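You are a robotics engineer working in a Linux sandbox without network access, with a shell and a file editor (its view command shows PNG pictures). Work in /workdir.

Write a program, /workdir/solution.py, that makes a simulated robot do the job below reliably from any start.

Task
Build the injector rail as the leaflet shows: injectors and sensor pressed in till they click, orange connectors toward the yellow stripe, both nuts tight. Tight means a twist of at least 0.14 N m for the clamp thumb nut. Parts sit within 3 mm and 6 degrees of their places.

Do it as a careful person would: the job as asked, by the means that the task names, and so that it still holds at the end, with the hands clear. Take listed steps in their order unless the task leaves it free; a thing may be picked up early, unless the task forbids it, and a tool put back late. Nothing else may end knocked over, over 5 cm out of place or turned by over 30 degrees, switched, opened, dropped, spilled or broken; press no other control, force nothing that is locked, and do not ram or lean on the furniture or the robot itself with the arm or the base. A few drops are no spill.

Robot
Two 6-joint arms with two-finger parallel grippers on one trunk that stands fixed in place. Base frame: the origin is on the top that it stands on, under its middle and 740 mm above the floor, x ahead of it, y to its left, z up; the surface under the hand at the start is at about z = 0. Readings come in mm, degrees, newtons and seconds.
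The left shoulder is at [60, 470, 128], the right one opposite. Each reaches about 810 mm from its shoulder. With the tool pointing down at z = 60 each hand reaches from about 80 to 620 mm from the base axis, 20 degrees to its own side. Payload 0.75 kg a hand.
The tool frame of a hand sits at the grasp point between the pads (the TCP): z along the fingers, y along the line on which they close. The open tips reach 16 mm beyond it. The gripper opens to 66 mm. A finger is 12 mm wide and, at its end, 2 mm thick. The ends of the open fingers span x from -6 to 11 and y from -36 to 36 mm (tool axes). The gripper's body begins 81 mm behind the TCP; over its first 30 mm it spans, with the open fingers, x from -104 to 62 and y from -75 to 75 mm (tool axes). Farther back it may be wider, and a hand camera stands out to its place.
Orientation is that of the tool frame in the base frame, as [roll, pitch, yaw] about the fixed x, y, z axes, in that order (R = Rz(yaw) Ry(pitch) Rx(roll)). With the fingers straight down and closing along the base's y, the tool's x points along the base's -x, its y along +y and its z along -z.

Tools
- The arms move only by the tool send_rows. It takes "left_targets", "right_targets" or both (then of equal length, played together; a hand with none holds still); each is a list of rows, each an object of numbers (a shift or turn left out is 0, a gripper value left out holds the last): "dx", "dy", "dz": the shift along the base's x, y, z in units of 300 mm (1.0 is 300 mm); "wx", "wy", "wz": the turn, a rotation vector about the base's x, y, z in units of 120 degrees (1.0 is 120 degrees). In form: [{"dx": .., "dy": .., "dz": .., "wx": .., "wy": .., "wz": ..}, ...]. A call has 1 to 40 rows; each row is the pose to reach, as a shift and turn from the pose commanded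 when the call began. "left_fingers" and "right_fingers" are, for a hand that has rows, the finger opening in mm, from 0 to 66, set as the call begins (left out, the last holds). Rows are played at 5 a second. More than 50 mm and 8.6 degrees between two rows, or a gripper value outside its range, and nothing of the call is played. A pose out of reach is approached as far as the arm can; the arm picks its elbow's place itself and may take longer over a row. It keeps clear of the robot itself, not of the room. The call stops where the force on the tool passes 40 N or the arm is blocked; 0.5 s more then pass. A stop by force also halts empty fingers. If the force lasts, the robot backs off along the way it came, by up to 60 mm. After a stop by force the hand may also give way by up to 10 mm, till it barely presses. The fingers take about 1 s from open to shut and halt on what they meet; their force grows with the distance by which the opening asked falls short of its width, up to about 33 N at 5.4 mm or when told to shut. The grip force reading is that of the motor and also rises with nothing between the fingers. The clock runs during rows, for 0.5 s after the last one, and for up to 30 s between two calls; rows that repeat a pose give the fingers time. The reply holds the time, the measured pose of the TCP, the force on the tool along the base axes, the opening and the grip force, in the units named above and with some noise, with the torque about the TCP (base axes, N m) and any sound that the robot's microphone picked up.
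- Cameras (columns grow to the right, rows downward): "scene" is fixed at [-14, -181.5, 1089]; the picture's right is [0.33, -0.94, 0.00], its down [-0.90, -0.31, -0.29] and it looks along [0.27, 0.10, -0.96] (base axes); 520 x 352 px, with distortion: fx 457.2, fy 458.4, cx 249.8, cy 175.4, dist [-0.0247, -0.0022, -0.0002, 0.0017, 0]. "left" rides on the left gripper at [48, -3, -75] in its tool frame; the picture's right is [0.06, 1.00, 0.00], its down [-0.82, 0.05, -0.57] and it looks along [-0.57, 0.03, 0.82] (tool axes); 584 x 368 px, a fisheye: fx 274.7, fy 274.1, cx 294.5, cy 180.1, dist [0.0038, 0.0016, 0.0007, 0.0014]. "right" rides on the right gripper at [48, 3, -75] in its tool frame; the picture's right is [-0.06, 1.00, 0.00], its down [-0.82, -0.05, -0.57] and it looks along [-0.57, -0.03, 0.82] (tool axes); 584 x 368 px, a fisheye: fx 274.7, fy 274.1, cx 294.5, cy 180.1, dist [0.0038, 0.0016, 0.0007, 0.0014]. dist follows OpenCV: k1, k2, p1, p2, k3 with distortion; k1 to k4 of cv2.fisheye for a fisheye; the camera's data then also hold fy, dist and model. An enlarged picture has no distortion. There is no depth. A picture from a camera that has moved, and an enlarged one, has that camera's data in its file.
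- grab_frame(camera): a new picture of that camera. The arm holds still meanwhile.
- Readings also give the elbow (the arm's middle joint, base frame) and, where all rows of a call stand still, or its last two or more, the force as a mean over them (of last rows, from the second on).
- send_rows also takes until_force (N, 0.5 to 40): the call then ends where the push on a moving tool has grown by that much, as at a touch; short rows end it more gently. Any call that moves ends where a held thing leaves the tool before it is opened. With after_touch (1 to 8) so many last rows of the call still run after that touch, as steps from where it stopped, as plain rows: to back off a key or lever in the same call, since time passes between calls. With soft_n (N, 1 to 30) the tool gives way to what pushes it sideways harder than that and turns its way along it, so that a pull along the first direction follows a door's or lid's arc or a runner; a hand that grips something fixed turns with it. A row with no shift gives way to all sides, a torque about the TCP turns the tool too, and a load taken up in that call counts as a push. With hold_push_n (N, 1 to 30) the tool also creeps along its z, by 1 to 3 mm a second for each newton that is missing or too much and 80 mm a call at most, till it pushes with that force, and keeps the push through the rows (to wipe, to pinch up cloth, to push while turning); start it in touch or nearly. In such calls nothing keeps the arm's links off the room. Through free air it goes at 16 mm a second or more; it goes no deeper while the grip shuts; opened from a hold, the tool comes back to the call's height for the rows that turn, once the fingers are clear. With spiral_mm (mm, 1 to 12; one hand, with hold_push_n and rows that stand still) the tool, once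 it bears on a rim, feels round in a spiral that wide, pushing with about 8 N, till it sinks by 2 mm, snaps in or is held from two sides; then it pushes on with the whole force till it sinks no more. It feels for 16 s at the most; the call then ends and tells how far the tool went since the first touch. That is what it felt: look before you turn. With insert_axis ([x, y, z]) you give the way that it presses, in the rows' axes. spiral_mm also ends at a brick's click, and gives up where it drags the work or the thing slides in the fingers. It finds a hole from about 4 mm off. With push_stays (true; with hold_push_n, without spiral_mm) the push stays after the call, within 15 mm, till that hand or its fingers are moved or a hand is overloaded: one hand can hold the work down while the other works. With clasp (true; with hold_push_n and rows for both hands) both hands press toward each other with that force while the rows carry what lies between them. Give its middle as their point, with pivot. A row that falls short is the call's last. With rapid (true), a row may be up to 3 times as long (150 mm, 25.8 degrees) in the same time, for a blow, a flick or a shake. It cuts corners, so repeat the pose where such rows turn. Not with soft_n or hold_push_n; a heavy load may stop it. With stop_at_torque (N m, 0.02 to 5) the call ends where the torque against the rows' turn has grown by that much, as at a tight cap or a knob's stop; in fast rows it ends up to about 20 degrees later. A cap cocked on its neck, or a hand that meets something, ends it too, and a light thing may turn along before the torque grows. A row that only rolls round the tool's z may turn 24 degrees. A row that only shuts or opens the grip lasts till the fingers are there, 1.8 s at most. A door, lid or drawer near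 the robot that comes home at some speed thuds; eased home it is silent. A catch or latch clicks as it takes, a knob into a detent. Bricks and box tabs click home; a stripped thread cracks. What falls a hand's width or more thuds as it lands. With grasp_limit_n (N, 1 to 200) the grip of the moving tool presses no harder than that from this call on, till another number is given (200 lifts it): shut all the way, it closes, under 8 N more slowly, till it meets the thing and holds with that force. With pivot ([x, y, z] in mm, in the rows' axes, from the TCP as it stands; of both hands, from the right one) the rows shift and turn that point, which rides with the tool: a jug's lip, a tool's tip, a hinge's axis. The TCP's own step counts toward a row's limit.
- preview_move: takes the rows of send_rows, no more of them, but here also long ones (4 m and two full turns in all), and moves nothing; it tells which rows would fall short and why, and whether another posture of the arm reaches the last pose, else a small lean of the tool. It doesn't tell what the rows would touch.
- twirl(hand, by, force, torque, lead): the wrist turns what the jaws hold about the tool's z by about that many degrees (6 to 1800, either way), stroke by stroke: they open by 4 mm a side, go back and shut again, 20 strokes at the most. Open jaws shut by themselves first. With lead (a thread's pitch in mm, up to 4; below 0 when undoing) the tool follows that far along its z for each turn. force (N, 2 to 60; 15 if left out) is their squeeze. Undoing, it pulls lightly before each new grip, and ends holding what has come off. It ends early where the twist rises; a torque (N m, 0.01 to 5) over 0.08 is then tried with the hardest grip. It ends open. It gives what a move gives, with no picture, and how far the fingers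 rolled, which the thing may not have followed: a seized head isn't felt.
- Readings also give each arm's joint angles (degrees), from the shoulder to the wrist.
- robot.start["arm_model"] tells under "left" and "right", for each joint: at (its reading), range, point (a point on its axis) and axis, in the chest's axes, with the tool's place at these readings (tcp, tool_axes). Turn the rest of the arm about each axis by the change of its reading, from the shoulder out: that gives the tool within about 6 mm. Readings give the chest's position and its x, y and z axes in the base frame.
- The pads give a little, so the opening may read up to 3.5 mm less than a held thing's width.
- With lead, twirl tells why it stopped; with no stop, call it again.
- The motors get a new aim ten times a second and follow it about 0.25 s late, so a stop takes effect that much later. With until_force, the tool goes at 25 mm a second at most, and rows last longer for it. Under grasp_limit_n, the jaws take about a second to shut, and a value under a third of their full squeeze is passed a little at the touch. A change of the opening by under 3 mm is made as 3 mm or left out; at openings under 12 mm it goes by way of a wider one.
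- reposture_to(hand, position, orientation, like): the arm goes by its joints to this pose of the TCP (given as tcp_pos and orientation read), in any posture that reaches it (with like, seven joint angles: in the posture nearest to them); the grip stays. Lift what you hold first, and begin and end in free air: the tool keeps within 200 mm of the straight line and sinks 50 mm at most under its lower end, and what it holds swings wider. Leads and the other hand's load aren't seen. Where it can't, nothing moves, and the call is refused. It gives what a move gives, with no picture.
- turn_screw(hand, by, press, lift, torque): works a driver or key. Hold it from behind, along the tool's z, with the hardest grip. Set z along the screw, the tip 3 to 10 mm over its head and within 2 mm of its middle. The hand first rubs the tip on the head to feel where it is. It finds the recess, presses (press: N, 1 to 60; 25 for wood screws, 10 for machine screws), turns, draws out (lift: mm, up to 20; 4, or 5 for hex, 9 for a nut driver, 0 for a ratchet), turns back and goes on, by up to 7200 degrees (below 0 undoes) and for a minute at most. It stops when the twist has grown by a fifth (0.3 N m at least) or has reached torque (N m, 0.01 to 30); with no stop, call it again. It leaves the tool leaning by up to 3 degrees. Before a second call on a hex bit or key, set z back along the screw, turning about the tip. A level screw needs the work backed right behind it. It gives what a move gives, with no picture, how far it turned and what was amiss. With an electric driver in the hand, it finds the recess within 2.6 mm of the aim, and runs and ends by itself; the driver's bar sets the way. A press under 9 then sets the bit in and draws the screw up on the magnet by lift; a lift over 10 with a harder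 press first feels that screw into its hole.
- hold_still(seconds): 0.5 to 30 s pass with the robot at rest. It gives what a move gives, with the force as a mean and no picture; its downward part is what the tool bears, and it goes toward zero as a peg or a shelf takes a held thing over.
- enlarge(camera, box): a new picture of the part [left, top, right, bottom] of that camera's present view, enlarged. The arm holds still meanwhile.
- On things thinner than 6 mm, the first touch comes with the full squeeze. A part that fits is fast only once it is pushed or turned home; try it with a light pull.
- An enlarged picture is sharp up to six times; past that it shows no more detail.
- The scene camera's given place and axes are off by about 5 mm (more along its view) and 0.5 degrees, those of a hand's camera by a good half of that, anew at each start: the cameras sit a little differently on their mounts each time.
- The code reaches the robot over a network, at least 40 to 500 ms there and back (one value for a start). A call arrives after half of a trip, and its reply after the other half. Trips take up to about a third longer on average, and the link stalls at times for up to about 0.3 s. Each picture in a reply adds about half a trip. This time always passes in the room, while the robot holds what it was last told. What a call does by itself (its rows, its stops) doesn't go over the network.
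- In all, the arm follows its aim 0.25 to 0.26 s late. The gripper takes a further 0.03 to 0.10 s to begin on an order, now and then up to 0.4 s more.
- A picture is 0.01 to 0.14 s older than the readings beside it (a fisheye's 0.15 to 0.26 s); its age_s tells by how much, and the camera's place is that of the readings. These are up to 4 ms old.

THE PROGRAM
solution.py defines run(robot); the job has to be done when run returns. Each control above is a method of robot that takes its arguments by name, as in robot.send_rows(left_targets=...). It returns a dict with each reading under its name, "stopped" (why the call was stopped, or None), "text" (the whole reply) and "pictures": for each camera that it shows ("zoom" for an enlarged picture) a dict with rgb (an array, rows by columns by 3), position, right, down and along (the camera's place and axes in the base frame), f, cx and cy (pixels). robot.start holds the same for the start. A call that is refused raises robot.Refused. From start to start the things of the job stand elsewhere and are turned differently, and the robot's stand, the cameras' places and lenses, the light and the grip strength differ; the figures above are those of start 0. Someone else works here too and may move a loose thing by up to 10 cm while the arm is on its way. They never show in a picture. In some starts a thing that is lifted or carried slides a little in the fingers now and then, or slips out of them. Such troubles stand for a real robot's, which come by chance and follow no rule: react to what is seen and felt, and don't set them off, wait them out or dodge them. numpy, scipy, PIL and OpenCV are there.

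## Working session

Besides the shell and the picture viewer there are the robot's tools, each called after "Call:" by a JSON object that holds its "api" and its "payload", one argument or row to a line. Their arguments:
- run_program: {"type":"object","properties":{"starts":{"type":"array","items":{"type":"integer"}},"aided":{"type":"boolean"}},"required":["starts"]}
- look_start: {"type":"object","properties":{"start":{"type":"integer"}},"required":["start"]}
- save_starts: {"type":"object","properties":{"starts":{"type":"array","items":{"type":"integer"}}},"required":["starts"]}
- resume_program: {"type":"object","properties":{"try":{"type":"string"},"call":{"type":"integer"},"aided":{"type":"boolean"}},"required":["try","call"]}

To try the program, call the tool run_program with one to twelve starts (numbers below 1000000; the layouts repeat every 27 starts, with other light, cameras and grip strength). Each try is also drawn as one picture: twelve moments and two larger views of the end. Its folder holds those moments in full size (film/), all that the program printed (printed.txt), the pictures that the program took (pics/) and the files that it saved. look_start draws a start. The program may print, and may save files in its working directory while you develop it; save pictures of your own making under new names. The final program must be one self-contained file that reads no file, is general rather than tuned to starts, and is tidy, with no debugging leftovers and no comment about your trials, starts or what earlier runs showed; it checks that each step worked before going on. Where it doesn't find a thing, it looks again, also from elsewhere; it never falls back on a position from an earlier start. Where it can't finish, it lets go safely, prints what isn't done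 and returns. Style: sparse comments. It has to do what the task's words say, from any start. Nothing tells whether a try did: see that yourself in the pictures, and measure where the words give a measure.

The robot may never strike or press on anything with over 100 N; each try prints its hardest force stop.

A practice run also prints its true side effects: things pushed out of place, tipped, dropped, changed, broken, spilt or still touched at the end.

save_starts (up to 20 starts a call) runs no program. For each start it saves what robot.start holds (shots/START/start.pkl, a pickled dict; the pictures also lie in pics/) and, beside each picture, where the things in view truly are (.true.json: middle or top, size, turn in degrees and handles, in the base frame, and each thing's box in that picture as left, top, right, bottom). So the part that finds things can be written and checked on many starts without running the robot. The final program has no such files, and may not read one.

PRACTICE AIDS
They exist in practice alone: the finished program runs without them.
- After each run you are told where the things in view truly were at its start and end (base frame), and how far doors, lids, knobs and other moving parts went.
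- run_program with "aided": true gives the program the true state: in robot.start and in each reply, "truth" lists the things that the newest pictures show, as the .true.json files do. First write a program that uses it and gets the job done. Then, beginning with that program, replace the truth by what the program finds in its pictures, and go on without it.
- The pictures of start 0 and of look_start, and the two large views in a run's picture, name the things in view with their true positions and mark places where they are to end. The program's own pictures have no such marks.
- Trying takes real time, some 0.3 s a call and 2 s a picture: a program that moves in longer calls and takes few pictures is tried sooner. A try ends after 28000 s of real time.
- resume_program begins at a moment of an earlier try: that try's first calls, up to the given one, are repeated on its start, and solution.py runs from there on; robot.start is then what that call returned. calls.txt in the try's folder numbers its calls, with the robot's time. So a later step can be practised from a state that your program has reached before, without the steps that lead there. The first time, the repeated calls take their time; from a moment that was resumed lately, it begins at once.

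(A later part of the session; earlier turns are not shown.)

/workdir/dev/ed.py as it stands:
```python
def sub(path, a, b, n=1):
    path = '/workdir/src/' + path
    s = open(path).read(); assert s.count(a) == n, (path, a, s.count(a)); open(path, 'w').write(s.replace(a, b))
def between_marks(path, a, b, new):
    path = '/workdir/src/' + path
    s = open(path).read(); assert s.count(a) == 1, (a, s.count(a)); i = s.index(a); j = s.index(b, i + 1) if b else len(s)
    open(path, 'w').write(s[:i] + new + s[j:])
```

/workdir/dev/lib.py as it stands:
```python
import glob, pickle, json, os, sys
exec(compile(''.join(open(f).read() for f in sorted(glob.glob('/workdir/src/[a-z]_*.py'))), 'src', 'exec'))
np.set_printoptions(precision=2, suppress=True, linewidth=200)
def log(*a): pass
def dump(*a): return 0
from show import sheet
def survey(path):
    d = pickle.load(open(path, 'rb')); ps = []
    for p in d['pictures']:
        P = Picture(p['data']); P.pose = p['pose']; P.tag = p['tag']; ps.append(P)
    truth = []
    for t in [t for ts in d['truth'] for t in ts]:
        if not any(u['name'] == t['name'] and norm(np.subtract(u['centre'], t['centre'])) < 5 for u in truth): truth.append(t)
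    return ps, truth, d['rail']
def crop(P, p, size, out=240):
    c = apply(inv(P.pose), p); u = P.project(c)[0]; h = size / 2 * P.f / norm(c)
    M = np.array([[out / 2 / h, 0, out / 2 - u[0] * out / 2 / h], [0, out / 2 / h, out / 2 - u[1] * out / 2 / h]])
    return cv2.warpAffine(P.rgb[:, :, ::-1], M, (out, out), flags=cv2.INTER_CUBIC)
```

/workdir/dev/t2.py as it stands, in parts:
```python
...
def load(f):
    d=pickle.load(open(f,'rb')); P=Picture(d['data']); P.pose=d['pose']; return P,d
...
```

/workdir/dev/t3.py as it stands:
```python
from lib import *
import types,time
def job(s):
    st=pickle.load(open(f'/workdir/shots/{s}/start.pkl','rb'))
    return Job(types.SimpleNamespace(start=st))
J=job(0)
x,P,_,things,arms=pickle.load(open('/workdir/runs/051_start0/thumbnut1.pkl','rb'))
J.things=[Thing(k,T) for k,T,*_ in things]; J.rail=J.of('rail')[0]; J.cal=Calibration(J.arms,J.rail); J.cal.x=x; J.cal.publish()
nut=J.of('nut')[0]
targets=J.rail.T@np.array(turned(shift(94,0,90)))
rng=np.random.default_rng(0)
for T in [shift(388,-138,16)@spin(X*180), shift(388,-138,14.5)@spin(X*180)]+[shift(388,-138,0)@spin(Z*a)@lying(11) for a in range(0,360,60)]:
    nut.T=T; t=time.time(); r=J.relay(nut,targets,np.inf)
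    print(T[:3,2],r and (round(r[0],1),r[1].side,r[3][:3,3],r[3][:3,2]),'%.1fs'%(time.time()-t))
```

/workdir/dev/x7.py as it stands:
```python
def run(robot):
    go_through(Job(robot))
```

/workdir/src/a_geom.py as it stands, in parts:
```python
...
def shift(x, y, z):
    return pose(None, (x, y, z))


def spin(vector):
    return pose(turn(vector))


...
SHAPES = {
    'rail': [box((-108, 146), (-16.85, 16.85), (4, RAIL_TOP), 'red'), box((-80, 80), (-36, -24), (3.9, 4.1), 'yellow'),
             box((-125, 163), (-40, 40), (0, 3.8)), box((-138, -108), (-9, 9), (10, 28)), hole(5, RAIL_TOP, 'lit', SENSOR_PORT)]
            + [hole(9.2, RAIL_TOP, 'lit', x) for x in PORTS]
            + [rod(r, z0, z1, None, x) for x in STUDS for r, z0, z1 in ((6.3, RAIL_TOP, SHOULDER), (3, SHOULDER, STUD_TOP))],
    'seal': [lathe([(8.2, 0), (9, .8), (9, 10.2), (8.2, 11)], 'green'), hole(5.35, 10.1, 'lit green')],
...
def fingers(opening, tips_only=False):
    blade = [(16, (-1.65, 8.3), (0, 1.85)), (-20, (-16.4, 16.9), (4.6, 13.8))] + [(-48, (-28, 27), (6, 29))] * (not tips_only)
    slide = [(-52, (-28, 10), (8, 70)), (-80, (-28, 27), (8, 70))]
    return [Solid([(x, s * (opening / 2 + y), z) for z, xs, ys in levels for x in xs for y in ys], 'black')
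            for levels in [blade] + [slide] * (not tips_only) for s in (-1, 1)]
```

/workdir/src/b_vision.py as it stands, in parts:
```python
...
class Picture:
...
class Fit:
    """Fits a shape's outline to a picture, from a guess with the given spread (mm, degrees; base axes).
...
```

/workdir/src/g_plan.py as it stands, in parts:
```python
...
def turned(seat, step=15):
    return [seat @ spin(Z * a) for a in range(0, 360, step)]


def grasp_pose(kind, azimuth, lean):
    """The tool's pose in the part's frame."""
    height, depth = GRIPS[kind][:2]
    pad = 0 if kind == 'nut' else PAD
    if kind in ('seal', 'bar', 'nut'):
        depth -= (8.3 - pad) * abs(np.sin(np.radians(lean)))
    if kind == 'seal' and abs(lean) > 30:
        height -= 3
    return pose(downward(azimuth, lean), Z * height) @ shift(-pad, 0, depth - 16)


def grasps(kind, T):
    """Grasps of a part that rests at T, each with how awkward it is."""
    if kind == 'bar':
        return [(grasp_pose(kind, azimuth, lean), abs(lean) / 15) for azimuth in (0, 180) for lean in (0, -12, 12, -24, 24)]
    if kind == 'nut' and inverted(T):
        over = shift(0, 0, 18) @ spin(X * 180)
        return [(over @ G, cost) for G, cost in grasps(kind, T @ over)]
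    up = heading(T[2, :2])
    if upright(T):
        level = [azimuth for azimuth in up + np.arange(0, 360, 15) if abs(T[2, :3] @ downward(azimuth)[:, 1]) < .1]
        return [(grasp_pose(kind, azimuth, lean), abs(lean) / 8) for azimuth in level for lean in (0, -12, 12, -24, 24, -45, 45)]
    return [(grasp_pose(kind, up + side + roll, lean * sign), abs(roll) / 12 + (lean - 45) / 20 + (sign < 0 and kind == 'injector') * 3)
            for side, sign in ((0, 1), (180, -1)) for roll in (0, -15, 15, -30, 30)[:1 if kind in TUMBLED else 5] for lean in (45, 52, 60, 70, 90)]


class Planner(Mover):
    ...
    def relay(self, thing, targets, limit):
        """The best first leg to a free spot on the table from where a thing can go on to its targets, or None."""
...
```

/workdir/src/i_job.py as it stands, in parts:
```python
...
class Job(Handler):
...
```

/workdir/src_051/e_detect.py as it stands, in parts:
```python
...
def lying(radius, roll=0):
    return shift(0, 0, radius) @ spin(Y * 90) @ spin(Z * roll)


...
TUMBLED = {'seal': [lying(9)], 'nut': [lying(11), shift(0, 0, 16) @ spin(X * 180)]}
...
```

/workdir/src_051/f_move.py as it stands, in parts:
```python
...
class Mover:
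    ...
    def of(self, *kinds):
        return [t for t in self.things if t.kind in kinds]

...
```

```bash
cd /workdir/dev; cat > t1.py <<'E'
from ed import *
sub('g_plan.py', """(0, -12, 12, -24, 24, -45, 45)]
    return [(grasp_pose(kind, up + side + roll, lean * sign), abs(roll) / 12 + (lean - 45) / 20 + (sign < 0 and kind == 'injector') * 3)
            for side, sign in ((0, 1), (180, -1)) for roll in (0, -15, 15, -30, 30)[:1 if kind in TUMBLED else 5] for lean in (45, 52, 60, 70, 90)]
""", """(0, -12, 12, -24, 24, 40, -49)]
    rolls, leans = ((0,), (40, 49, 70, 90)) if kind in TUMBLED else ((0, -15, 15, -30, 30), (45, 52, 60, 70, 90))
    return [(grasp_pose(kind, up + side + roll, lean * sign), abs(roll) / 12 + abs(lean - 45) / 20 + (sign < 0 and kind == 'injector') * 3)
            for side, sign in ((0, 1), (180, -1)) for roll in rolls for lean in leans]
""")
E
python3 t1.py; cat >> t3.py <<'E'
seal=J.of('seal')[0]; targets=J.rail.T@np.array(turned(shift(20,0,34)))
for p in ((388,-138),(407,443),(115,-27),(520,100),(200,-600)):
  for a in range(0,360,90):
    seal.T=T=shift(*p,0)@spin(Z*a)@lying(9); t=time.time(); r=J.relay(seal,targets,np.inf)
    print(p,T[:3,2],r and (round(r[0],1),r[1].side,r[3][:3,3],r[3][:3,2]),'%.1fs'%(time.time()-t))
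E
python3 t3.py
cat > t4.py <<'E'
from lib import *
import types
st=pickle.load(open('/workdir/shots/4/start.pkl','rb')); J=Job(types.SimpleNamespace(start=st))
for n in (3,4,5,6,7,8):
    d=pickle.load(open(glob.glob(f'/workdir/runs/051_start4/dbg/{n:03d}*.pkl')[0],'rb')); P=Picture(d['data']); P.pose=d['pose']
    out=[]
    for dx in (0,-40,40):
        T=d['items'][0]@shift(dx,0,0)
        for reach in (16,2.5):
            f=Fit(SHAPES['rail'],T,P,[(fingers(66),d['screens'][0])],reach,(15,15,15,4,4,4),slack=.5); T=f.T
        out.append((round(f.score,2),T[:3,3]))
    print(n,out)
E
python3 t4.py
```

```text
[ 0. -0. -1.] (np.float64(5.0), 'right', array([ 374.  , -106.93,   11.  ]), array([-0.5 ,  0.87,  0.  ])) 9.7s
[ 0. -0. -1.] (np.float64(5.0), 'right', array([ 120., -158.,   11.]), array([0., 1., 0.])) 9.3s
[1. 0. 0.] (np.float64(1.2), 'right', array([366.  , -93.07,  11.  ]), array([ 0.5 , -0.87,  0.  ])) 1.4s
[0.5  0.87 0.  ] (np.float64(2.2), 'right', array([366.  , -93.07,  11.  ]), array([ 0.5 , -0.87,  0.  ])) 1.5s
[-0.5   0.87  0.  ] (np.float64(0.2), 'right', array([ 370., -100.,    0.]), array([0., 0., 1.])) 0.2s
[-1.  0.  0.] (np.float64(0.9), 'right', array([113.07, -79.  ,  11.  ]), array([0.87, 0.5 , 0.  ])) 1.8s
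[-0.5  -0.87  0.  ] (np.float64(6.4), 'right', array([ 370., -100.,    0.]), array([0., 0., 1.])) 0.3s
[ 0.5  -0.87  0.  ] (np.float64(2.1), 'right', array([ 370., -100.,    0.]), array([0., 0., 1.])) 0.2s
(388, -138) [1. 0. 0.] None 7.4s
(388, -138) [0. 1. 0.] (np.float64(2.7), 'left', array([ 120., -200.,    0.]), array([0., 0., 1.])) 1.1s
(388, -138) [-1.  0.  0.] None 8.4s
(388, -138) [-0. -1.  0.] None 7.8s
(407, 443) [1. 0. 0.] (np.float64(0.2), 'left', array([120., -75.,   0.]), array([0., 0., 1.])) 0.9s
(407, 443) [0. 1. 0.] (np.float64(0.2), 'left', array([120., -75.,   0.]), array([0., 0., 1.])) 0.9s
(407, 443) [-1.  0.  0.] (np.float64(2.2), 'left', array([199.76,  -2.75,   9.  ]), array([-0.87,  0.5 ,  0.  ])) 2.5s
(407, 443) [-0. -1.  0.] (np.float64(0.2), 'left', array([120., -75.,   0.]), array([0., 0., 1.])) 1.0s
(115, -27) [1. 0. 0.] (np.float64(0.6), 'right', array([ 120., -200.,    0.]), array([0., 0., 1.])) 1.0s
(115, -27) [0. 1. 0.] (np.float64(1.2), 'right', array([115.24, -52.75,   9.  ]), array([0.87, 0.5 , 0.  ])) 4.0s
(115, -27) [-1.  0.  0.] (np.float64(2.2), 'left', array([115.24, -52.75,   9.  ]), array([0.87, 0.5 , 0.  ])) 4.3s
(115, -27) [-0. -1.  0.] (np.float64(6.0), 'right', array([120., -50.,   0.]), array([0., 0., 1.])) 1.1s
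(520, 100) [1. 0. 0.] None 4.0s
(520, 100) [0. 1. 0.] (np.float64(0.2), 'left', array([120., -75.,   0.]), array([0., 0., 1.])) 1.0s
(520, 100) [-1.  0.  0.] (np.float64(1.5), 'left', array([120., -75.,   0.]), array([0., 0., 1.])) 1.0s
(520, 100) [-0. -1.  0.] None 4.0s
(200, -600) [1. 0. 0.] (np.float64(0.2), 'right', array([120., -50.,   0.]), array([0., 0., 1.])) 1.0s
(200, -600) [0. 1. 0.] None 6.8s
(200, -600) [-1.  0.  0.] (np.float64(2.2), 'right', array([ 120. , -205.5,    9. ]), array([0., 1., 0.])) 4.2s
(200, -600) [-0. -1.  0.] (np.float64(0.2), 'right', array([120., -50.,   0.]), array([0., 0., 1.])) 1.1s
3 [(np.float64(0.77), array([220.75,  47.73,  -0.03])), (np.float64(0.68), array([184.19,  32.33,  -1.12])), (np.float64(0.92), array([257.84,  62.73,  -0.29]))]
4 [(np.float64(0.89), array([232.28,  40.75,  -2.29])), (np.float64(0.68), array([194.64,  27.3 ,  -3.51])), (np.float64(1.0), array([269.74,  54.67,  -0.62]))]
5 [(np.float64(0.73), array([226.33,  36.91,   5.74])), (np.float64(0.54), array([189.01,  23.21,   5.83])), (np.float64(0.97), array([265.52,  51.24,   3.54]))]
6 [(np.float64(0.59), array([227.71,  35.1 ,   2.31])), (np.float64(0.4), array([189.13,  20.76,   5.55])), (np.float64(0.8), array([265.4 ,  48.77,   1.52]))]
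7 [(np.float64(0.7), array([231.91,  36.2 ,   1.84])), (np.float64(0.52), array([194.56,  22.72,   1.27])), (np.float64(0.96), array([268.46,  49.01,   0.78]))]
8 [(np.float64(0.73), array([229.97,  35.5 ,   3.55])), (np.float64(0.58), array([192.58,  22.42,   3.82])), (np.float64(0.99), array([267.68,  48.83,   1.22]))]
```

```bash
cd /workdir/dev; cat > t1.py <<'E'
from ed import *
sub('g_plan.py', "(40, 49, 70, 90))", "(40, 49, 70, 90, 115))")
sub('g_plan.py', "    if kind in ('seal', 'bar', 'nut'):\n", "    if kind in ('seal', 'bar', 'nut') and abs(lean) < 60:\n")
E
python3 t1.py; python3 t3.py | grep None; ./build.sh dev/x7.py; cat s.py
```

```text
(388, -138) [1. 0. 0.] None 9.0s
(388, -138) [-1.  0.  0.] None 9.5s
(388, -138) [-0. -1.  0.] None 9.0s
#!/usr/bin/env python3
# summary of the last N runs
import sys, glob, re, os
runs = sorted(glob.glob('/workdir/runs/*'))
n = int(sys.argv[1]) if len(sys.argv) > 1 else 1
for r in runs[-n:]:
    p = r + '/out.txt'
    if not os.path.exists(p): print(r, 'no out'); continue
    L = open(p).read().split('\n'); step = ''
    print('#####', os.path.basename(r), [l for l in L if l.startswith('SAVED')][-1:], 'DONE' if 'DONE' in L else 'NOT DONE', 'relays', sum(' relay ' in l for l in L))
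    for i, l in enumerate(L):
        if l.startswith('====='): step = l[6:]
        if re.search('TROUBLE|STOP(?! .*torque)|GONE|RAIL MOVED|Error|^NUT|replan', l): print('  ', i + 1, step, '|', l.strip()[:200])
```

Call:
{"api": "run_program", "payload": {
  "starts": [1,2,3,4,8,9,10,11,12,13,16,26],
  "aided": true
}}

```text
start 1: the program ran to its end; ended at 1718 s after 920 calls; force stops 0; side effects: none; picture: runs/052_start1/film.png
truly, at the start (base frame, mm): injector rail body middle [280.0, -42.0, 45.0], turned -90.0 degrees; injector seal middle [196.0, 108.0, 6.0], turned 35.0 degrees; injector seal middle [420.0, 139.0, 6.0], turned 160.0 degrees; injector seal middle [153.0, 8.0, 6.0], turned -69.0 degrees; injector seal middle [176.0, -195.0, 6.0], turned -110.0 degrees; clamp bar middle [452.0, -276.0, 4.0], turned -3.0 degrees; gas injector middle [348.0, 419.0, 10.0], turned 73.0 degrees; gas injector middle [377.0, -21.0, 10.0], turned -122.0 degrees; gas injector middle [236.0, 436.0, 10.0], turned 176.0 degrees; gas injector middle [132.0, 284.0, 10.0], turned 82.0 degrees; clamp thumb nut middle [173.0, -147.0, 8.0], turned 59.0 degrees; clamp thumb nut middle [395.0, -110.0, 8.0], turned -50.0 degrees; pressure sensor middle [273.0, -317.0, 11.0], turned -49.0 degrees; leaflet middle [582.0, -22.0, 133.0], turned -93.0 degrees; injector block middle [315.0, 250.0, 16.0], turned -90.0 degrees; sensor block middle [360.0, -360.0, 10.0], turned -90.0 degrees
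truly, at the end (base frame, mm): injector rail body middle [278.0, -43.0, 45.0], turned -91.0 degrees; injector seal middle [277.0, -91.0, 35.0], turned 13.0 degrees; clamp bar middle [277.0, -32.0, 78.0], turned -91.0 degrees; gas injector middle [271.0, -51.0, 53.0], turned -89.0 degrees; gas injector middle [270.0, -91.0, 53.0], turned -89.0 degrees; gas injector middle [272.0, 29.0, 53.0], turned -91.0 degrees; gas injector middle [271.0, -11.0, 53.0], turned -91.0 degrees; clamp thumb nut middle [277.0, -125.0, 90.0], turned -5.0 degrees; clamp thumb nut middle [279.0, 63.0, 90.0], turned 80.0 degrees; pressure sensor middle [277.0, -159.0, 43.0], turned -104.0 degrees; sensor block middle [360.0, -360.0, 10.0], turned -90.0 degrees; injector block middle [315.0, 250.0, 16.0], turned -90.0 degrees

start 2: the program ran to its end; ended at 1779 s after 811 calls; force stops 0; side effects: none; picture: runs/052_start2/film.png
truly, at the start (base frame, mm): injector rail body middle [227.0, -265.0, 45.0], turned -83.0 degrees; injector seal middle [225.0, -77.0, 6.0], turned 169.0 degrees; injector seal middle [200.0, 197.0, 6.0], turned -4.0 degrees; injector seal middle [136.0, 140.0, 6.0], turned -96.0 degrees; injector seal middle [320.0, -112.0, 6.0], turned -113.0 degrees; clamp bar middle [388.0, -289.0, 4.0], turned 81.0 degrees; gas injector middle [245.0, 321.0, 10.0], turned -1.0 degrees; gas injector middle [166.0, 74.0, 10.0], turned 118.0 degrees; gas injector middle [365.0, -12.0, 10.0], turned 159.0 degrees; gas injector middle [147.0, -43.0, 10.0], turned -142.0 degrees; clamp thumb nut middle [132.0, -152.0, 8.0], turned 159.0 degrees; clamp thumb nut middle [292.0, -554.0, 8.0], turned -152.0 degrees; pressure sensor middle [325.0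, -242.0, 11.0], turned 83.0 degrees; injector block middle [315.0, 150.0, 16.0], turned -90.0 degrees; leaflet middle [574.0, -42.0, 133.0], turned -87.0 degrees; sensor block middle [360.0, -460.0, 10.0], turned -90.0 degrees
truly, at the end (base frame, mm): injector rail body middle [222.0, -266.0, 45.0], turned -83.0 degrees; injector seal middle [214.0, -194.0, 35.0], turned -52.0 degrees; injector seal middle [228.0, -313.0, 35.0], turned -150.0 degrees; injector seal middle [223.0, -273.0, 35.0], turned 6.0 degrees; injector seal middle [219.0, -234.0, 35.0], turned 74.0 degrees; clamp bar middle [220.0, -253.0, 78.0], turned 97.0 degrees; gas injector middle [207.0, -194.0, 53.0], turned -85.0 degrees; gas injector middle [216.0, -274.0, 53.0], turned -84.0 degrees; gas injector middle [221.0, -314.0, 53.0], turned -84.0 degrees; gas injector middle [211.0, -234.0, 53.0], turned -83.0 degrees; clamp thumb nut middle [210.0, -160.0, 90.0], turned 152.0 degrees; clamp thumb nut middle [232.0, -347.0, 90.0], turned 161.0 degrees; pressure sensor middle [236.0, -381.0, 43.0], turned -69.0 degrees; sensor block middle [360.0, -460.0, 10.0], turned -90.0 degrees; injector block middle [315.0, 150.0, 16.0], turned -90.0 degrees

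start 3: the program ran to its end; ended at 1920 s after 926 calls; force stops 0; side effects: none; picture: runs/052_start3/film.png
truly, at the start (base frame, mm): injector rail body middle [280.0, 58.0, 45.0], turned -90.0 degrees; injector seal middle [427.0, 134.0, 6.0], turned -132.0 degrees; injector seal middle [164.0, 395.0, 6.0], turned 83.0 degrees; injector seal middle [181.0, 117.0, 6.0], turned 135.0 degrees; injector seal middle [358.0, 41.0, 6.0], turned 32.0 degrees; clamp bar middle [266.0, -278.0, 4.0], turned -98.0 degrees; gas injector middle [476.0, 321.0, 10.0], turned 62.0 degrees; gas injector middle [227.0, 280.0, 10.0], turned 1.0 degrees; gas injector middle [105.0, 148.0, 10.0], turned -106.0 degrees; gas injector middle [103.0, 24.0, 10.0], turned 30.0 degrees; clamp thumb nut middle [71.0, -224.0, 8.0], turned 18.0 degrees; clamp thumb nut middle [131.0, -255.0, 8.0], turned -159.0 degrees; pressure sensor middle [465.0, -236.0, 11.0], turned -101.0 degrees; leaflet middle [587.0, 27.0, 133.0], turned -98.0 degrees; sensor block middle [360.0, -260.0, 10.0], turned -90.0 degrees; injector block middle [315.0, 350.0, 16.0], turned -90.0 degrees
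truly, at the end (base frame, mm): injector rail body middle [274.0, 56.0, 45.0], turned -90.0 degrees; injector seal middle [274.0, 8.0, 35.0], turned -157.0 degrees; clamp bar middle [274.0, 68.0, 78.0], turned 90.0 degrees; gas injector middle [267.0, 9.0, 53.0], turned -90.0 degrees; gas injector middle [267.0, 49.0, 53.0], turned -89.0 degrees; gas injector middle [267.0, 129.0, 53.0], turned -90.0 degrees; gas injector middle [267.0, 89.0, 53.0], turned -92.0 degrees; clamp thumb nut middle [274.0, 163.0, 90.0], turned -149.0 degrees; clamp thumb nut middle [274.0, -25.0, 90.0], turned 124.0 degrees; pressure sensor middle [274.0, -59.0, 43.0], turned -82.0 degrees; injector block middle [315.0, 350.0, 16.0], turned -90.0 degrees; sensor block middle [360.0, -260.0, 10.0], turned -90.0 degrees

start 4: the program ran to its end; ended at 1059 s after 509 calls; force stops 0; side effects: none; picture: runs/052_start4/film.png
truly, at the start (base frame, mm): injector rail body middle [260.0, 49.0, 45.0], turned 18.0 degrees; injector seal middle [396.0, 424.0, 6.0], turned -167.0 degrees; injector seal middle [349.0, 169.0, 6.0], turned 44.0 degrees; injector seal middle [238.0, 261.0, 6.0], turned -125.0 degrees; injector seal middle [267.0, 205.0, 6.0], turned -165.0 degrees; clamp bar middle [147.0, -258.0, 4.0], turned -125.0 degrees; gas injector middle [262.0, 493.0, 10.0], turned 62.0 degrees; gas injector middle [400.0, 327.0, 10.0], turned 176.0 degrees; gas injector middle [185.0, 397.0, 10.0], turned 103.0 degrees; gas injector middle [380.0, 503.0, 10.0], turned -113.0 degrees; clamp thumb nut middle [286.0, -129.0, 8.0], turned -21.0 degrees; clamp thumb nut middle [361.0, -347.0, 8.0], turned 131.0 degrees; pressure sensor middle [248.0, -75.0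, 11.0], turned 16.0 degrees; sensor block middle [360.0, -260.0, 10.0], turned -90.0 degrees; injector block middle [315.0, 350.0, 16.0], turned -90.0 degrees; leaflet middle [583.0, 133.0, 133.0], turned -96.0 degrees
truly, at the end (base frame, mm): injector rail body middle [260.0, 49.0, 45.0], turned 18.0 degrees; injector seal middle [306.0, 64.0, 35.0], turned -98.0 degrees; injector seal middle [191.0, 26.0, 35.0], turned -140.0 degrees; injector seal middle [229.0, 39.0, 35.0], turned 87.0 degrees; injector seal middle [267.0, 51.0, 35.0], turned -153.0 degrees; clamp bar middle [147.0, -258.0, 4.0], turned -125.0 degrees; gas injector middle [262.0, 493.0, 10.0], turned 62.0 degrees; gas injector middle [231.0, 32.0, 53.0], turned 17.0 degrees; gas injector middle [270.0, 44.0, 53.0], turned 20.0 degrees; gas injector middle [193.0, 19.0, 53.0], turned 19.0 degrees; clamp thumb nut middle [286.0, -129.0, 8.0], turned -21.0 degrees; clamp thumb nut middle [361.0, -347.0, 8.0], turned 131.0 degrees; pressure sensor middle [248.0, -75.0, 11.0], turned 16.0 degrees; injector block middle [315.0, 350.0, 16.0], turned -90.0 degrees; sensor block middle [360.0, -260.0, 10.0], turned -90.0 degrees

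start 8: the program ran to its end; ended at 977 s after 486 calls; force stops 0; side effects: none; picture: runs/052_start8/film.png
truly, at the start (base frame, mm): injector rail body middle [226.0, 7.0, 45.0], turned 94.0 degrees; injector seal middle [337.0, 516.0, 6.0], turned 44.0 degrees; injector seal middle [368.0, 90.0, 6.0], turned 148.0 degrees; injector seal middle [128.0, -17.0, 6.0], turned 5.0 degrees; injector seal middle [48.0, 203.0, 6.0], turned 29.0 degrees; clamp bar middle [108.0, -266.0, 4.0], turned 8.0 degrees; gas injector middle [440.0, 190.0, 10.0], turned -178.0 degrees; gas injector middle [214.0, 447.0, 10.0], turned -159.0 degrees; gas injector middle [447.0, 427.0, 10.0], turned 82.0 degrees; gas injector middle [460.0, 505.0, 10.0], turned -24.0 degrees; clamp thumb nut middle [231.0, -210.0, 8.0], turned 178.0 degrees; clamp thumb nut middle [334.0, 38.0, 8.0], turned 97.0 degrees; pressure sensor middle [350.0, -80.0, 11.0], turned -59.0 degrees; leaflet middle [558.0, -83.0, 133.0], turned -92.0 degrees; injector block middle [315.0, 350.0, 16.0], turned -90.0 degrees; sensor block middle [360.0, -260.0, 10.0], turned -90.0 degrees
truly, at the end (base frame, mm): injector rail body middle [226.0, 7.0, 45.0], turned 94.0 degrees; injector seal middle [223.0, 55.0, 35.0], turned -15.0 degrees; injector seal middle [231.0, -65.0, 35.0], turned -148.0 degrees; injector seal middle [226.0, 15.0, 35.0], turned -15.0 degrees; clamp bar middle [108.0, -266.0, 4.0], turned 8.0 degrees; gas injector middle [239.0, -65.0, 53.0], turned 94.0 degrees; gas injector middle [214.0, 447.0, 10.0], turned -159.0 degrees; gas injector middle [233.0, 15.0, 53.0], turned 94.0 degrees; gas injector middle [236.0, -25.0, 53.0], turned 94.0 degrees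; clamp thumb nut middle [231.0, -210.0, 8.0], turned 178.0 degrees; clamp thumb nut middle [334.0, 38.0, 8.0], turned 97.0 degrees; pressure sensor middle [350.0, -80.0, 11.0], turned -59.0 degrees; injector block middle [315.0, 350.0, 16.0], turned -90.0 degrees; sensor block middle [360.0, -260.0, 10.0], turned -90.0 degrees

start 9: the program ran to its end; ended at 1623 s after 878 calls; force stops 0; side effects: none; picture: runs/052_start9/film.png
truly, at the start (base frame, mm): injector rail body middle [273.0, -203.0, 45.0], turned -80.0 degrees; injector seal middle [403.0, -10.0, 6.0], turned 81.0 degrees; injector seal middle [162.0, -63.0, 6.0], turned 155.0 degrees; injector seal middle [173.0, 55.0, 6.0], turned 70.0 degrees; injector seal middle [155.0, -141.0, 6.0], turned 162.0 degrees; clamp bar middle [290.0, -547.0, 4.0], turned 1.0 degrees; gas injector middle [197.0, 231.0, 10.0], turned -161.0 degrees; gas injector middle [421.0, -78.0, 10.0], turned -175.0 degrees; gas injector middle [462.0, 170.0, 10.0], turned -142.0 degrees; gas injector middle [203.0, 317.0, 10.0], turned 94.0 degrees; clamp thumb nut middle [389.0, -168.0, 8.0], turned -31.0 degrees; clamp thumb nut middle [383.0, -319.0, 8.0], turned 133.0 degrees; pressure sensor middle [490.0, -383.0, 11.0], turned -102.0 degrees; injector block middle [315.0, 150.0, 16.0], turned -90.0 degrees; leaflet middle [584.0, -124.0, 133.0], turned -94.0 degrees; sensor block middle [360.0, -460.0, 10.0], turned -90.0 degrees
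truly, at the end (base frame, mm): injector rail body middle [268.0, -204.0, 45.0], turned -79.0 degrees; injector seal middle [270.0, -211.0, 35.0], turned -56.0 degrees; injector seal middle [262.0, -172.0, 35.0], turned 96.0 degrees; injector seal middle [277.0, -251.0, 35.0], turned 166.0 degrees; clamp bar middle [265.0, -193.0, 78.0], turned -79.0 degrees; gas injector middle [271.0, -252.0, 53.0], turned -79.0 degrees; gas injector middle [248.0, -134.0, 53.0], turned -78.0 degrees; gas injector middle [263.0, -213.0, 53.0], turned -78.0 degrees; gas injector middle [255.0, -174.0, 53.0], turned -79.0 degrees; clamp thumb nut middle [248.0, -100.0, 90.0], turned 155.0 degrees; clamp thumb nut middle [284.0, -284.0, 90.0], turned -111.0 degrees; pressure sensor middle [290.0, -317.0, 43.0], turned -98.0 degrees; sensor block middle [360.0, -460.0, 10.0], turned -90.0 degrees; injector block middle [315.0, 150.0, 16.0], turned -90.0 degrees

start 10: the program ran to its end; ended at 1434 s after 761 calls; force stops 0; side effects: none; picture: runs/052_start10/film.png
truly, at the start (base frame, mm): injector rail body middle [268.0, -274.0, 45.0], turned -176.0 degrees; injector seal middle [187.0, 0.0, 6.0], turned -70.0 degrees; injector seal middle [83.0, 149.0, 6.0], turned 40.0 degrees; injector seal middle [237.0, -73.0, 6.0], turned 76.0 degrees; injector seal middle [422.0, 235.0, 6.0], turned 174.0 degrees; clamp bar middle [534.0, -449.0, 4.0], turned 110.0 degrees; gas injector middle [335.0, 58.0, 10.0], turned -84.0 degrees; gas injector middle [167.0, 274.0, 10.0], turned -155.0 degrees; gas injector middle [320.0, -61.0, 10.0], turned 167.0 degrees; gas injector middle [483.0, 374.0, 10.0], turned -21.0 degrees; clamp thumb nut middle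 [400.0, -487.0, 8.0], turned -167.0 degrees; clamp thumb nut middle [266.0, -445.0, 8.0], turned -53.0 degrees; pressure sensor middle [272.0, -180.0, 11.0], turned 11.0 degrees; sensor block middle [360.0, -410.0, 10.0], turned -90.0 degrees; injector block middle [315.0, 200.0, 16.0], turned -90.0 degrees; leaflet middle [578.0, -13.0, 133.0], turned -92.0 degrees
truly, at the end (base frame, mm): injector rail body middle [268.0, -274.0, 45.0], turned -176.0 degrees; injector seal middle [300.0, -272.0, 35.0], turned -28.0 degrees; injector seal middle [261.0, -275.0, 35.0], turned -8.0 degrees; injector seal middle [340.0, -269.0, 35.0], turned -69.0 degrees; injector seal middle [219.0, -278.0, 35.0], turned -153.0 degrees; clamp bar middle [534.0, -449.0, 4.0], turned 110.0 degrees; gas injector middle [339.0, -262.0, 53.0], turned -174.0 degrees; gas injector middle [167.0, 274.0, 10.0], turned -155.0 degrees; gas injector middle [300.0, -265.0, 53.0], turned -175.0 degrees; gas injector middle [260.0, -268.0, 55.0], turned -175.0 degrees; clamp thumb nut middle [400.0, -487.0, 8.0], turned -167.0 degrees; clamp thumb nut middle [266.0, -445.0, 8.0], turned -53.0 degrees; pressure sensor middle [272.0, -180.0, 11.0], turned 11.0 degrees; sensor block middle [360.0, -410.0, 10.0], turned -90.0 degrees; injector block middle [315.0, 200.0, 16.0], turned -90.0 degrees

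start 11: the program ran to its end; ended at 1891 s after 1000 calls; force stops 0; side effects: none; picture: runs/052_start11/film.png
truly, at the start (base frame, mm): injector rail body middle [198.0, -71.0, 45.0], turned -58.0 degrees; injector seal middle [263.0, 107.0, 6.0], turned 86.0 degrees; injector seal middle [345.0, 64.0, 6.0], turned -165.0 degrees; injector seal middle [339.0, -132.0, 6.0], turned -128.0 degrees; clamp bar middle [396.0, -442.0, 4.0], turned -11.0 degrees; gas injector middle [144.0, 216.0, 10.0], turned -142.0 degrees; gas injector middle [304.0, 384.0, 10.0], turned 111.0 degrees; gas injector middle [192.0, 313.0, 10.0], turned 165.0 degrees; gas injector middle [415.0, 90.0, 10.0], turned -166.0 degrees; clamp thumb nut middle [235.0, -273.0, 8.0], turned 120.0 degrees; clamp thumb nut middle [306.0, -284.0, 8.0], turned 77.0 degrees; pressure sensor middle [453.0, -289.0, 11.0], turned 118.0 degrees; injector block middle [294.0, 254.0, 16.0], turned -95.0 degrees; leaflet middle [591.0, -19.0, 133.0], turned -99.0 degrees; sensor block middle [360.0, -360.0, 10.0], turned -90.0 degrees
truly, at the end (base frame, mm): injector rail body middle [189.0, -80.0, 45.0], turned -57.0 degrees; injector seal middle [193.0, -86.0, 35.0], turned -31.0 degrees; injector seal middle [215.0, -120.0, 35.0], turned 58.0 degrees; clamp bar middle [183.0, -69.0, 78.0], turned 123.0 degrees; gas injector middle [187.0, -90.0, 53.0], turned -56.0 degrees; gas injector middle [143.0, -23.0, 53.0], turned -56.0 degrees; gas injector middle [209.0, -124.0, 53.0], turned -56.0 degrees; gas injector middle [165.0, -57.0, 53.0], turned -56.0 degrees; clamp thumb nut middle [233.0, -148.0, 90.0], turned -34.0 degrees; clamp thumb nut middle [131.0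, 9.0, 90.0], turned -116.0 degrees; pressure sensor middle [252.0, -177.0, 43.0], turned -83.0 degrees; sensor block middle [360.0, -360.0, 10.0], turned -90.0 degrees; injector block middle [294.0, 254.0, 16.0], turned -95.0 degrees

start 12: the program ran to its end; ended at 2364 s after 1028 calls; force stops 0; side effects: none; picture: runs/052_start12/film.png
truly, at the start (base frame, mm): injector rail body middle [148.0, -110.0, 45.0], turned -91.0 degrees; injector seal middle [266.0, 7.0, 6.0], turned -166.0 degrees; injector seal middle [374.0, -41.0, 6.0], turned -61.0 degrees; injector seal middle [274.0, -62.0, 6.0], turned -105.0 degrees; injector seal middle [494.0, 100.0, 6.0], turned 131.0 degrees; clamp bar middle [231.0, -596.0, 4.0], turned -96.0 degrees; gas injector middle [160.0, 128.0, 10.0], turned -87.0 degrees; gas injector middle [369.0, 96.0, 10.0], turned 180.0 degrees; gas injector middle [493.0, 238.0, 10.0], turned 65.0 degrees; gas injector middle [275.0, 305.0, 10.0], turned -105.0 degrees; clamp thumb nut middle [292.0, -439.0, 8.0], turned 43.0 degrees; clamp thumb nut middle [259.0, -254.0, 8.0], turned 146.0 degrees; pressure sensor middle [326.0, -142.0, 11.0], turned -94.0 degrees; injector block middle [315.0, 150.0, 16.0], turned -90.0 degrees; leaflet middle [526.0, -198.0, 133.0], turned -93.0 degrees; sensor block middle [360.0, -460.0, 10.0], turned -90.0 degrees
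truly, at the end (base frame, mm): injector rail body middle [148.0, -110.0, 45.0], turned -91.0 degrees; injector seal middle [148.0, -117.0, 35.0], turned 117.0 degrees; injector seal middle [149.0, -77.0, 35.0], turned 98.0 degrees; injector seal middle [148.0, -158.0, 35.0], turned -18.0 degrees; clamp bar middle [231.0, -596.0, 4.0], turned -96.0 degrees; gas injector middle [142.0, 244.0, 15.0], turned -5.0 degrees; gas injector middle [369.0, 96.0, 10.0], turned 180.0 degrees; gas injector middle [142.0, -76.0, 55.0], turned -101.0 degrees; gas injector middle [142.0, -37.0, 53.0], turned -92.0 degrees; clamp thumb nut middle [292.0, -439.0, 8.0], turned 43.0 degrees; clamp thumb nut middle [259.0, -254.0, 8.0], turned 146.0 degrees; pressure sensor middle [326.0, -142.0, 11.0], turned -94.0 degrees; sensor block middle [360.0, -460.0, 10.0], turned -90.0 degrees; injector block middle [315.0, 150.0, 16.0], turned -90.0 degrees; leaflet middle [526.0, -198.0, 133.0], turned -93.0 degrees

start 13: the program ran to its end; ended at 1723 s after 963 calls; force stops 1, the hardest at 50 N; side effects: none; picture: runs/052_start13/film.png
truly, at the start (base frame, mm): injector rail body middle [245.0, -86.0, 45.0], turned 179.0 degrees; injector seal middle [161.0, 269.0, 6.0], turned -63.0 degrees; injector seal middle [244.0, 312.0, 6.0], turned 157.0 degrees; injector seal middle [73.0, 37.0, 6.0], turned 2.0 degrees; injector seal middle [377.0, 11.0, 6.0], turned 147.0 degrees; clamp bar middle [229.0, -446.0, 4.0], turned 128.0 degrees; gas injector middle [255.0, 141.0, 10.0], turned -127.0 degrees; gas injector middle [42.0, 141.0, 10.0], turned 0.0 degrees; gas injector middle [184.0, 33.0, 10.0], turned -32.0 degrees; gas injector middle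 [274.0, 450.0, 10.0], turned -100.0 degrees; clamp thumb nut middle [142.0, -211.0, 8.0], turned -89.0 degrees; clamp thumb nut middle [179.0, -284.0, 8.0], turned 6.0 degrees; pressure sensor middle [320.0, -210.0, 11.0], turned -11.0 degrees; injector block middle [315.0, 250.0, 16.0], turned -90.0 degrees; leaflet middle [550.0, 9.0, 133.0], turned -93.0 degrees; sensor block middle [360.0, -360.0, 10.0], turned -90.0 degrees
truly, at the end (base frame, mm): injector rail body middle [245.0, -86.0, 45.0], turned 179.0 degrees; injector seal middle [198.0, -85.0, 35.0], turned -18.0 degrees; injector seal middle [238.0, -86.0, 35.0], turned 110.0 degrees; injector seal middle [318.0, -87.0, 35.0], turned 157.0 degrees; injector seal middle [278.0, -87.0, 35.0], turned 151.0 degrees; clamp bar middle [229.0, -446.0, 4.0], turned 128.0 degrees; gas injector middle [318.0, -80.0, 53.0], turned 179.0 degrees; gas injector middle [238.0, -79.0, 53.0], turned 178.0 degrees; gas injector middle [278.0, -80.0, 53.0], turned 180.0 degrees; gas injector middle [141.0, 48.0, 10.0], turned 90.0 degrees; clamp thumb nut middle [142.0, -211.0, 8.0], turned -89.0 degrees; clamp thumb nut middle [179.0, -284.0, 8.0], turned 6.0 degrees; pressure sensor middle [320.0, -210.0, 11.0], turned -11.0 degrees; sensor block middle [360.0, -360.0, 10.0], turned -90.0 degrees; injector block middle [315.0, 250.0, 16.0], turned -90.0 degrees

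start 16: the program ran to its end; ended at 1104 s after 619 calls; force stops 0; side effects: none; picture: runs/052_start16/film.png
truly, at the start (base frame, mm): injector rail body middle [282.0, -62.0, 45.0], turned -89.0 degrees; injector seal middle [424.0, 249.0, 6.0], turned -60.0 degrees; injector seal middle [88.0, 353.0, 6.0], turned -138.0 degrees; injector seal middle [112.0, 135.0, 6.0], turned 45.0 degrees; injector seal middle [131.0, 35.0, 6.0], turned -155.0 degrees; clamp bar middle [157.0, -348.0, 4.0], turned 173.0 degrees; gas injector middle [254.0, 184.0, 10.0], turned -33.0 degrees; gas injector middle [308.0, 164.0, 44.0], turned -71.0 degrees; gas injector middle [108.0, 214.0, 10.0], turned 115.0 degrees; gas injector middle [131.0, -102.0, 10.0], turned 105.0 degrees; clamp thumb nut middle [365.0, -41.0, 8.0], turned 92.0 degrees; clamp thumb nut middle [355.0, -441.0, 8.0], turned 97.0 degrees; pressure sensor middle [310.0, -279.0, 11.0], turned 66.0 degrees; sensor block middle [360.0, -360.0, 10.0], turned -90.0 degrees; injector block middle [326.0, 273.0, 16.0], turned -96.0 degrees; leaflet middle [549.0, -42.0, 133.0], turned -79.0 degrees
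truly, at the end (base frame, mm): injector rail body middle [282.0, -62.0, 45.0], turned -89.0 degrees; injector seal middle [282.0, -110.0, 35.0], turned -45.0 degrees; clamp bar middle [157.0, -348.0, 4.0], turned 173.0 degrees; gas injector middle [274.0, 10.0, 53.0], turned -88.0 degrees; gas injector middle [276.0, -110.0, 53.0], turned -88.0 degrees; gas injector middle [274.0, -30.0, 53.0], turned -88.0 degrees; gas injector middle [275.0, -70.0, 53.0], turned -88.0 degrees; clamp thumb nut middle [365.0, -41.0, 8.0], turned 92.0 degrees; clamp thumb nut middle [355.0, -441.0, 8.0], turned 97.0 degrees; pressure sensor middle [283.0, -178.0, 43.0], turned -149.0 degrees; sensor block middle [360.0, -360.0, 10.0], turned -90.0 degrees; injector block middle [326.0, 273.0, 16.0], turned -96.0 degrees

start 26: the program ran to its end; ended at 995 s after 503 calls; force stops 0; side effects: none; picture: runs/052_start26/film.png
truly, at the start (base frame, mm): injector rail body middle [372.0, -108.0, 45.0], turned -95.0 degrees; injector seal middle [244.0, 113.0, 6.0], turned 108.0 degrees; injector seal middle [215.0, -71.0, 6.0], turned -164.0 degrees; injector seal middle [165.0, 270.0, 6.0], turned 88.0 degrees; injector seal middle [445.0, 309.0, 6.0], turned -91.0 degrees; clamp bar middle [243.0, -339.0, 4.0], turned -93.0 degrees; gas injector middle [187.0, -5.0, 10.0], turned 55.0 degrees; gas injector middle [465.0, 139.0, 10.0], turned 130.0 degrees; gas injector middle [181.0, 340.0, 10.0], turned 168.0 degrees; gas injector middle [395.0, 137.0, 10.0], turned 91.0 degrees; clamp thumb nut middle [274.0, -80.0, 8.0], turned -119.0 degrees; clamp thumb nut middle [313.0, -348.0, 8.0], turned 59.0 degrees; pressure sensor middle [262.0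, -402.0, 15.0], turned -34.0 degrees; injector block middle [315.0, 200.0, 16.0], turned -90.0 degrees; leaflet middle [567.0, -136.0, 133.0], turned -86.0 degrees; sensor block middle [360.0, -410.0, 10.0], turned -90.0 degrees
truly, at the end (base frame, mm): injector rail body middle [372.0, -108.0, 45.0], turned -95.0 degrees; injector seal middle [375.0, -76.0, 35.0], turned 18.0 degrees; injector seal middle [378.0, -36.0, 35.0], turned -30.0 degrees; injector seal middle [368.0, -155.0, 35.0], turned -105.0 degrees; injector seal middle [371.0, -115.0, 35.0], turned 71.0 degrees; clamp bar middle [243.0, -339.0, 4.0], turned -93.0 degrees; gas injector middle [371.0, -35.0, 53.0], turned -95.0 degrees; gas injector middle [368.0, -75.0, 53.0], turned -95.0 degrees; gas injector middle [181.0, 340.0, 10.0], turned 168.0 degrees; gas injector middle [364.0, -115.0, 53.0], turned -95.0 degrees; clamp thumb nut middle [274.0, -80.0, 8.0], turned -119.0 degrees; clamp thumb nut middle [313.0, -348.0, 8.0], turned 59.0 degrees; pressure sensor middle [262.0, -402.0, 15.0], turned -34.0 degrees; sensor block middle [360.0, -410.0, 10.0], turned -90.0 degrees; injector block middle [315.0, 200.0, 16.0], turned -90.0 degrees
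```

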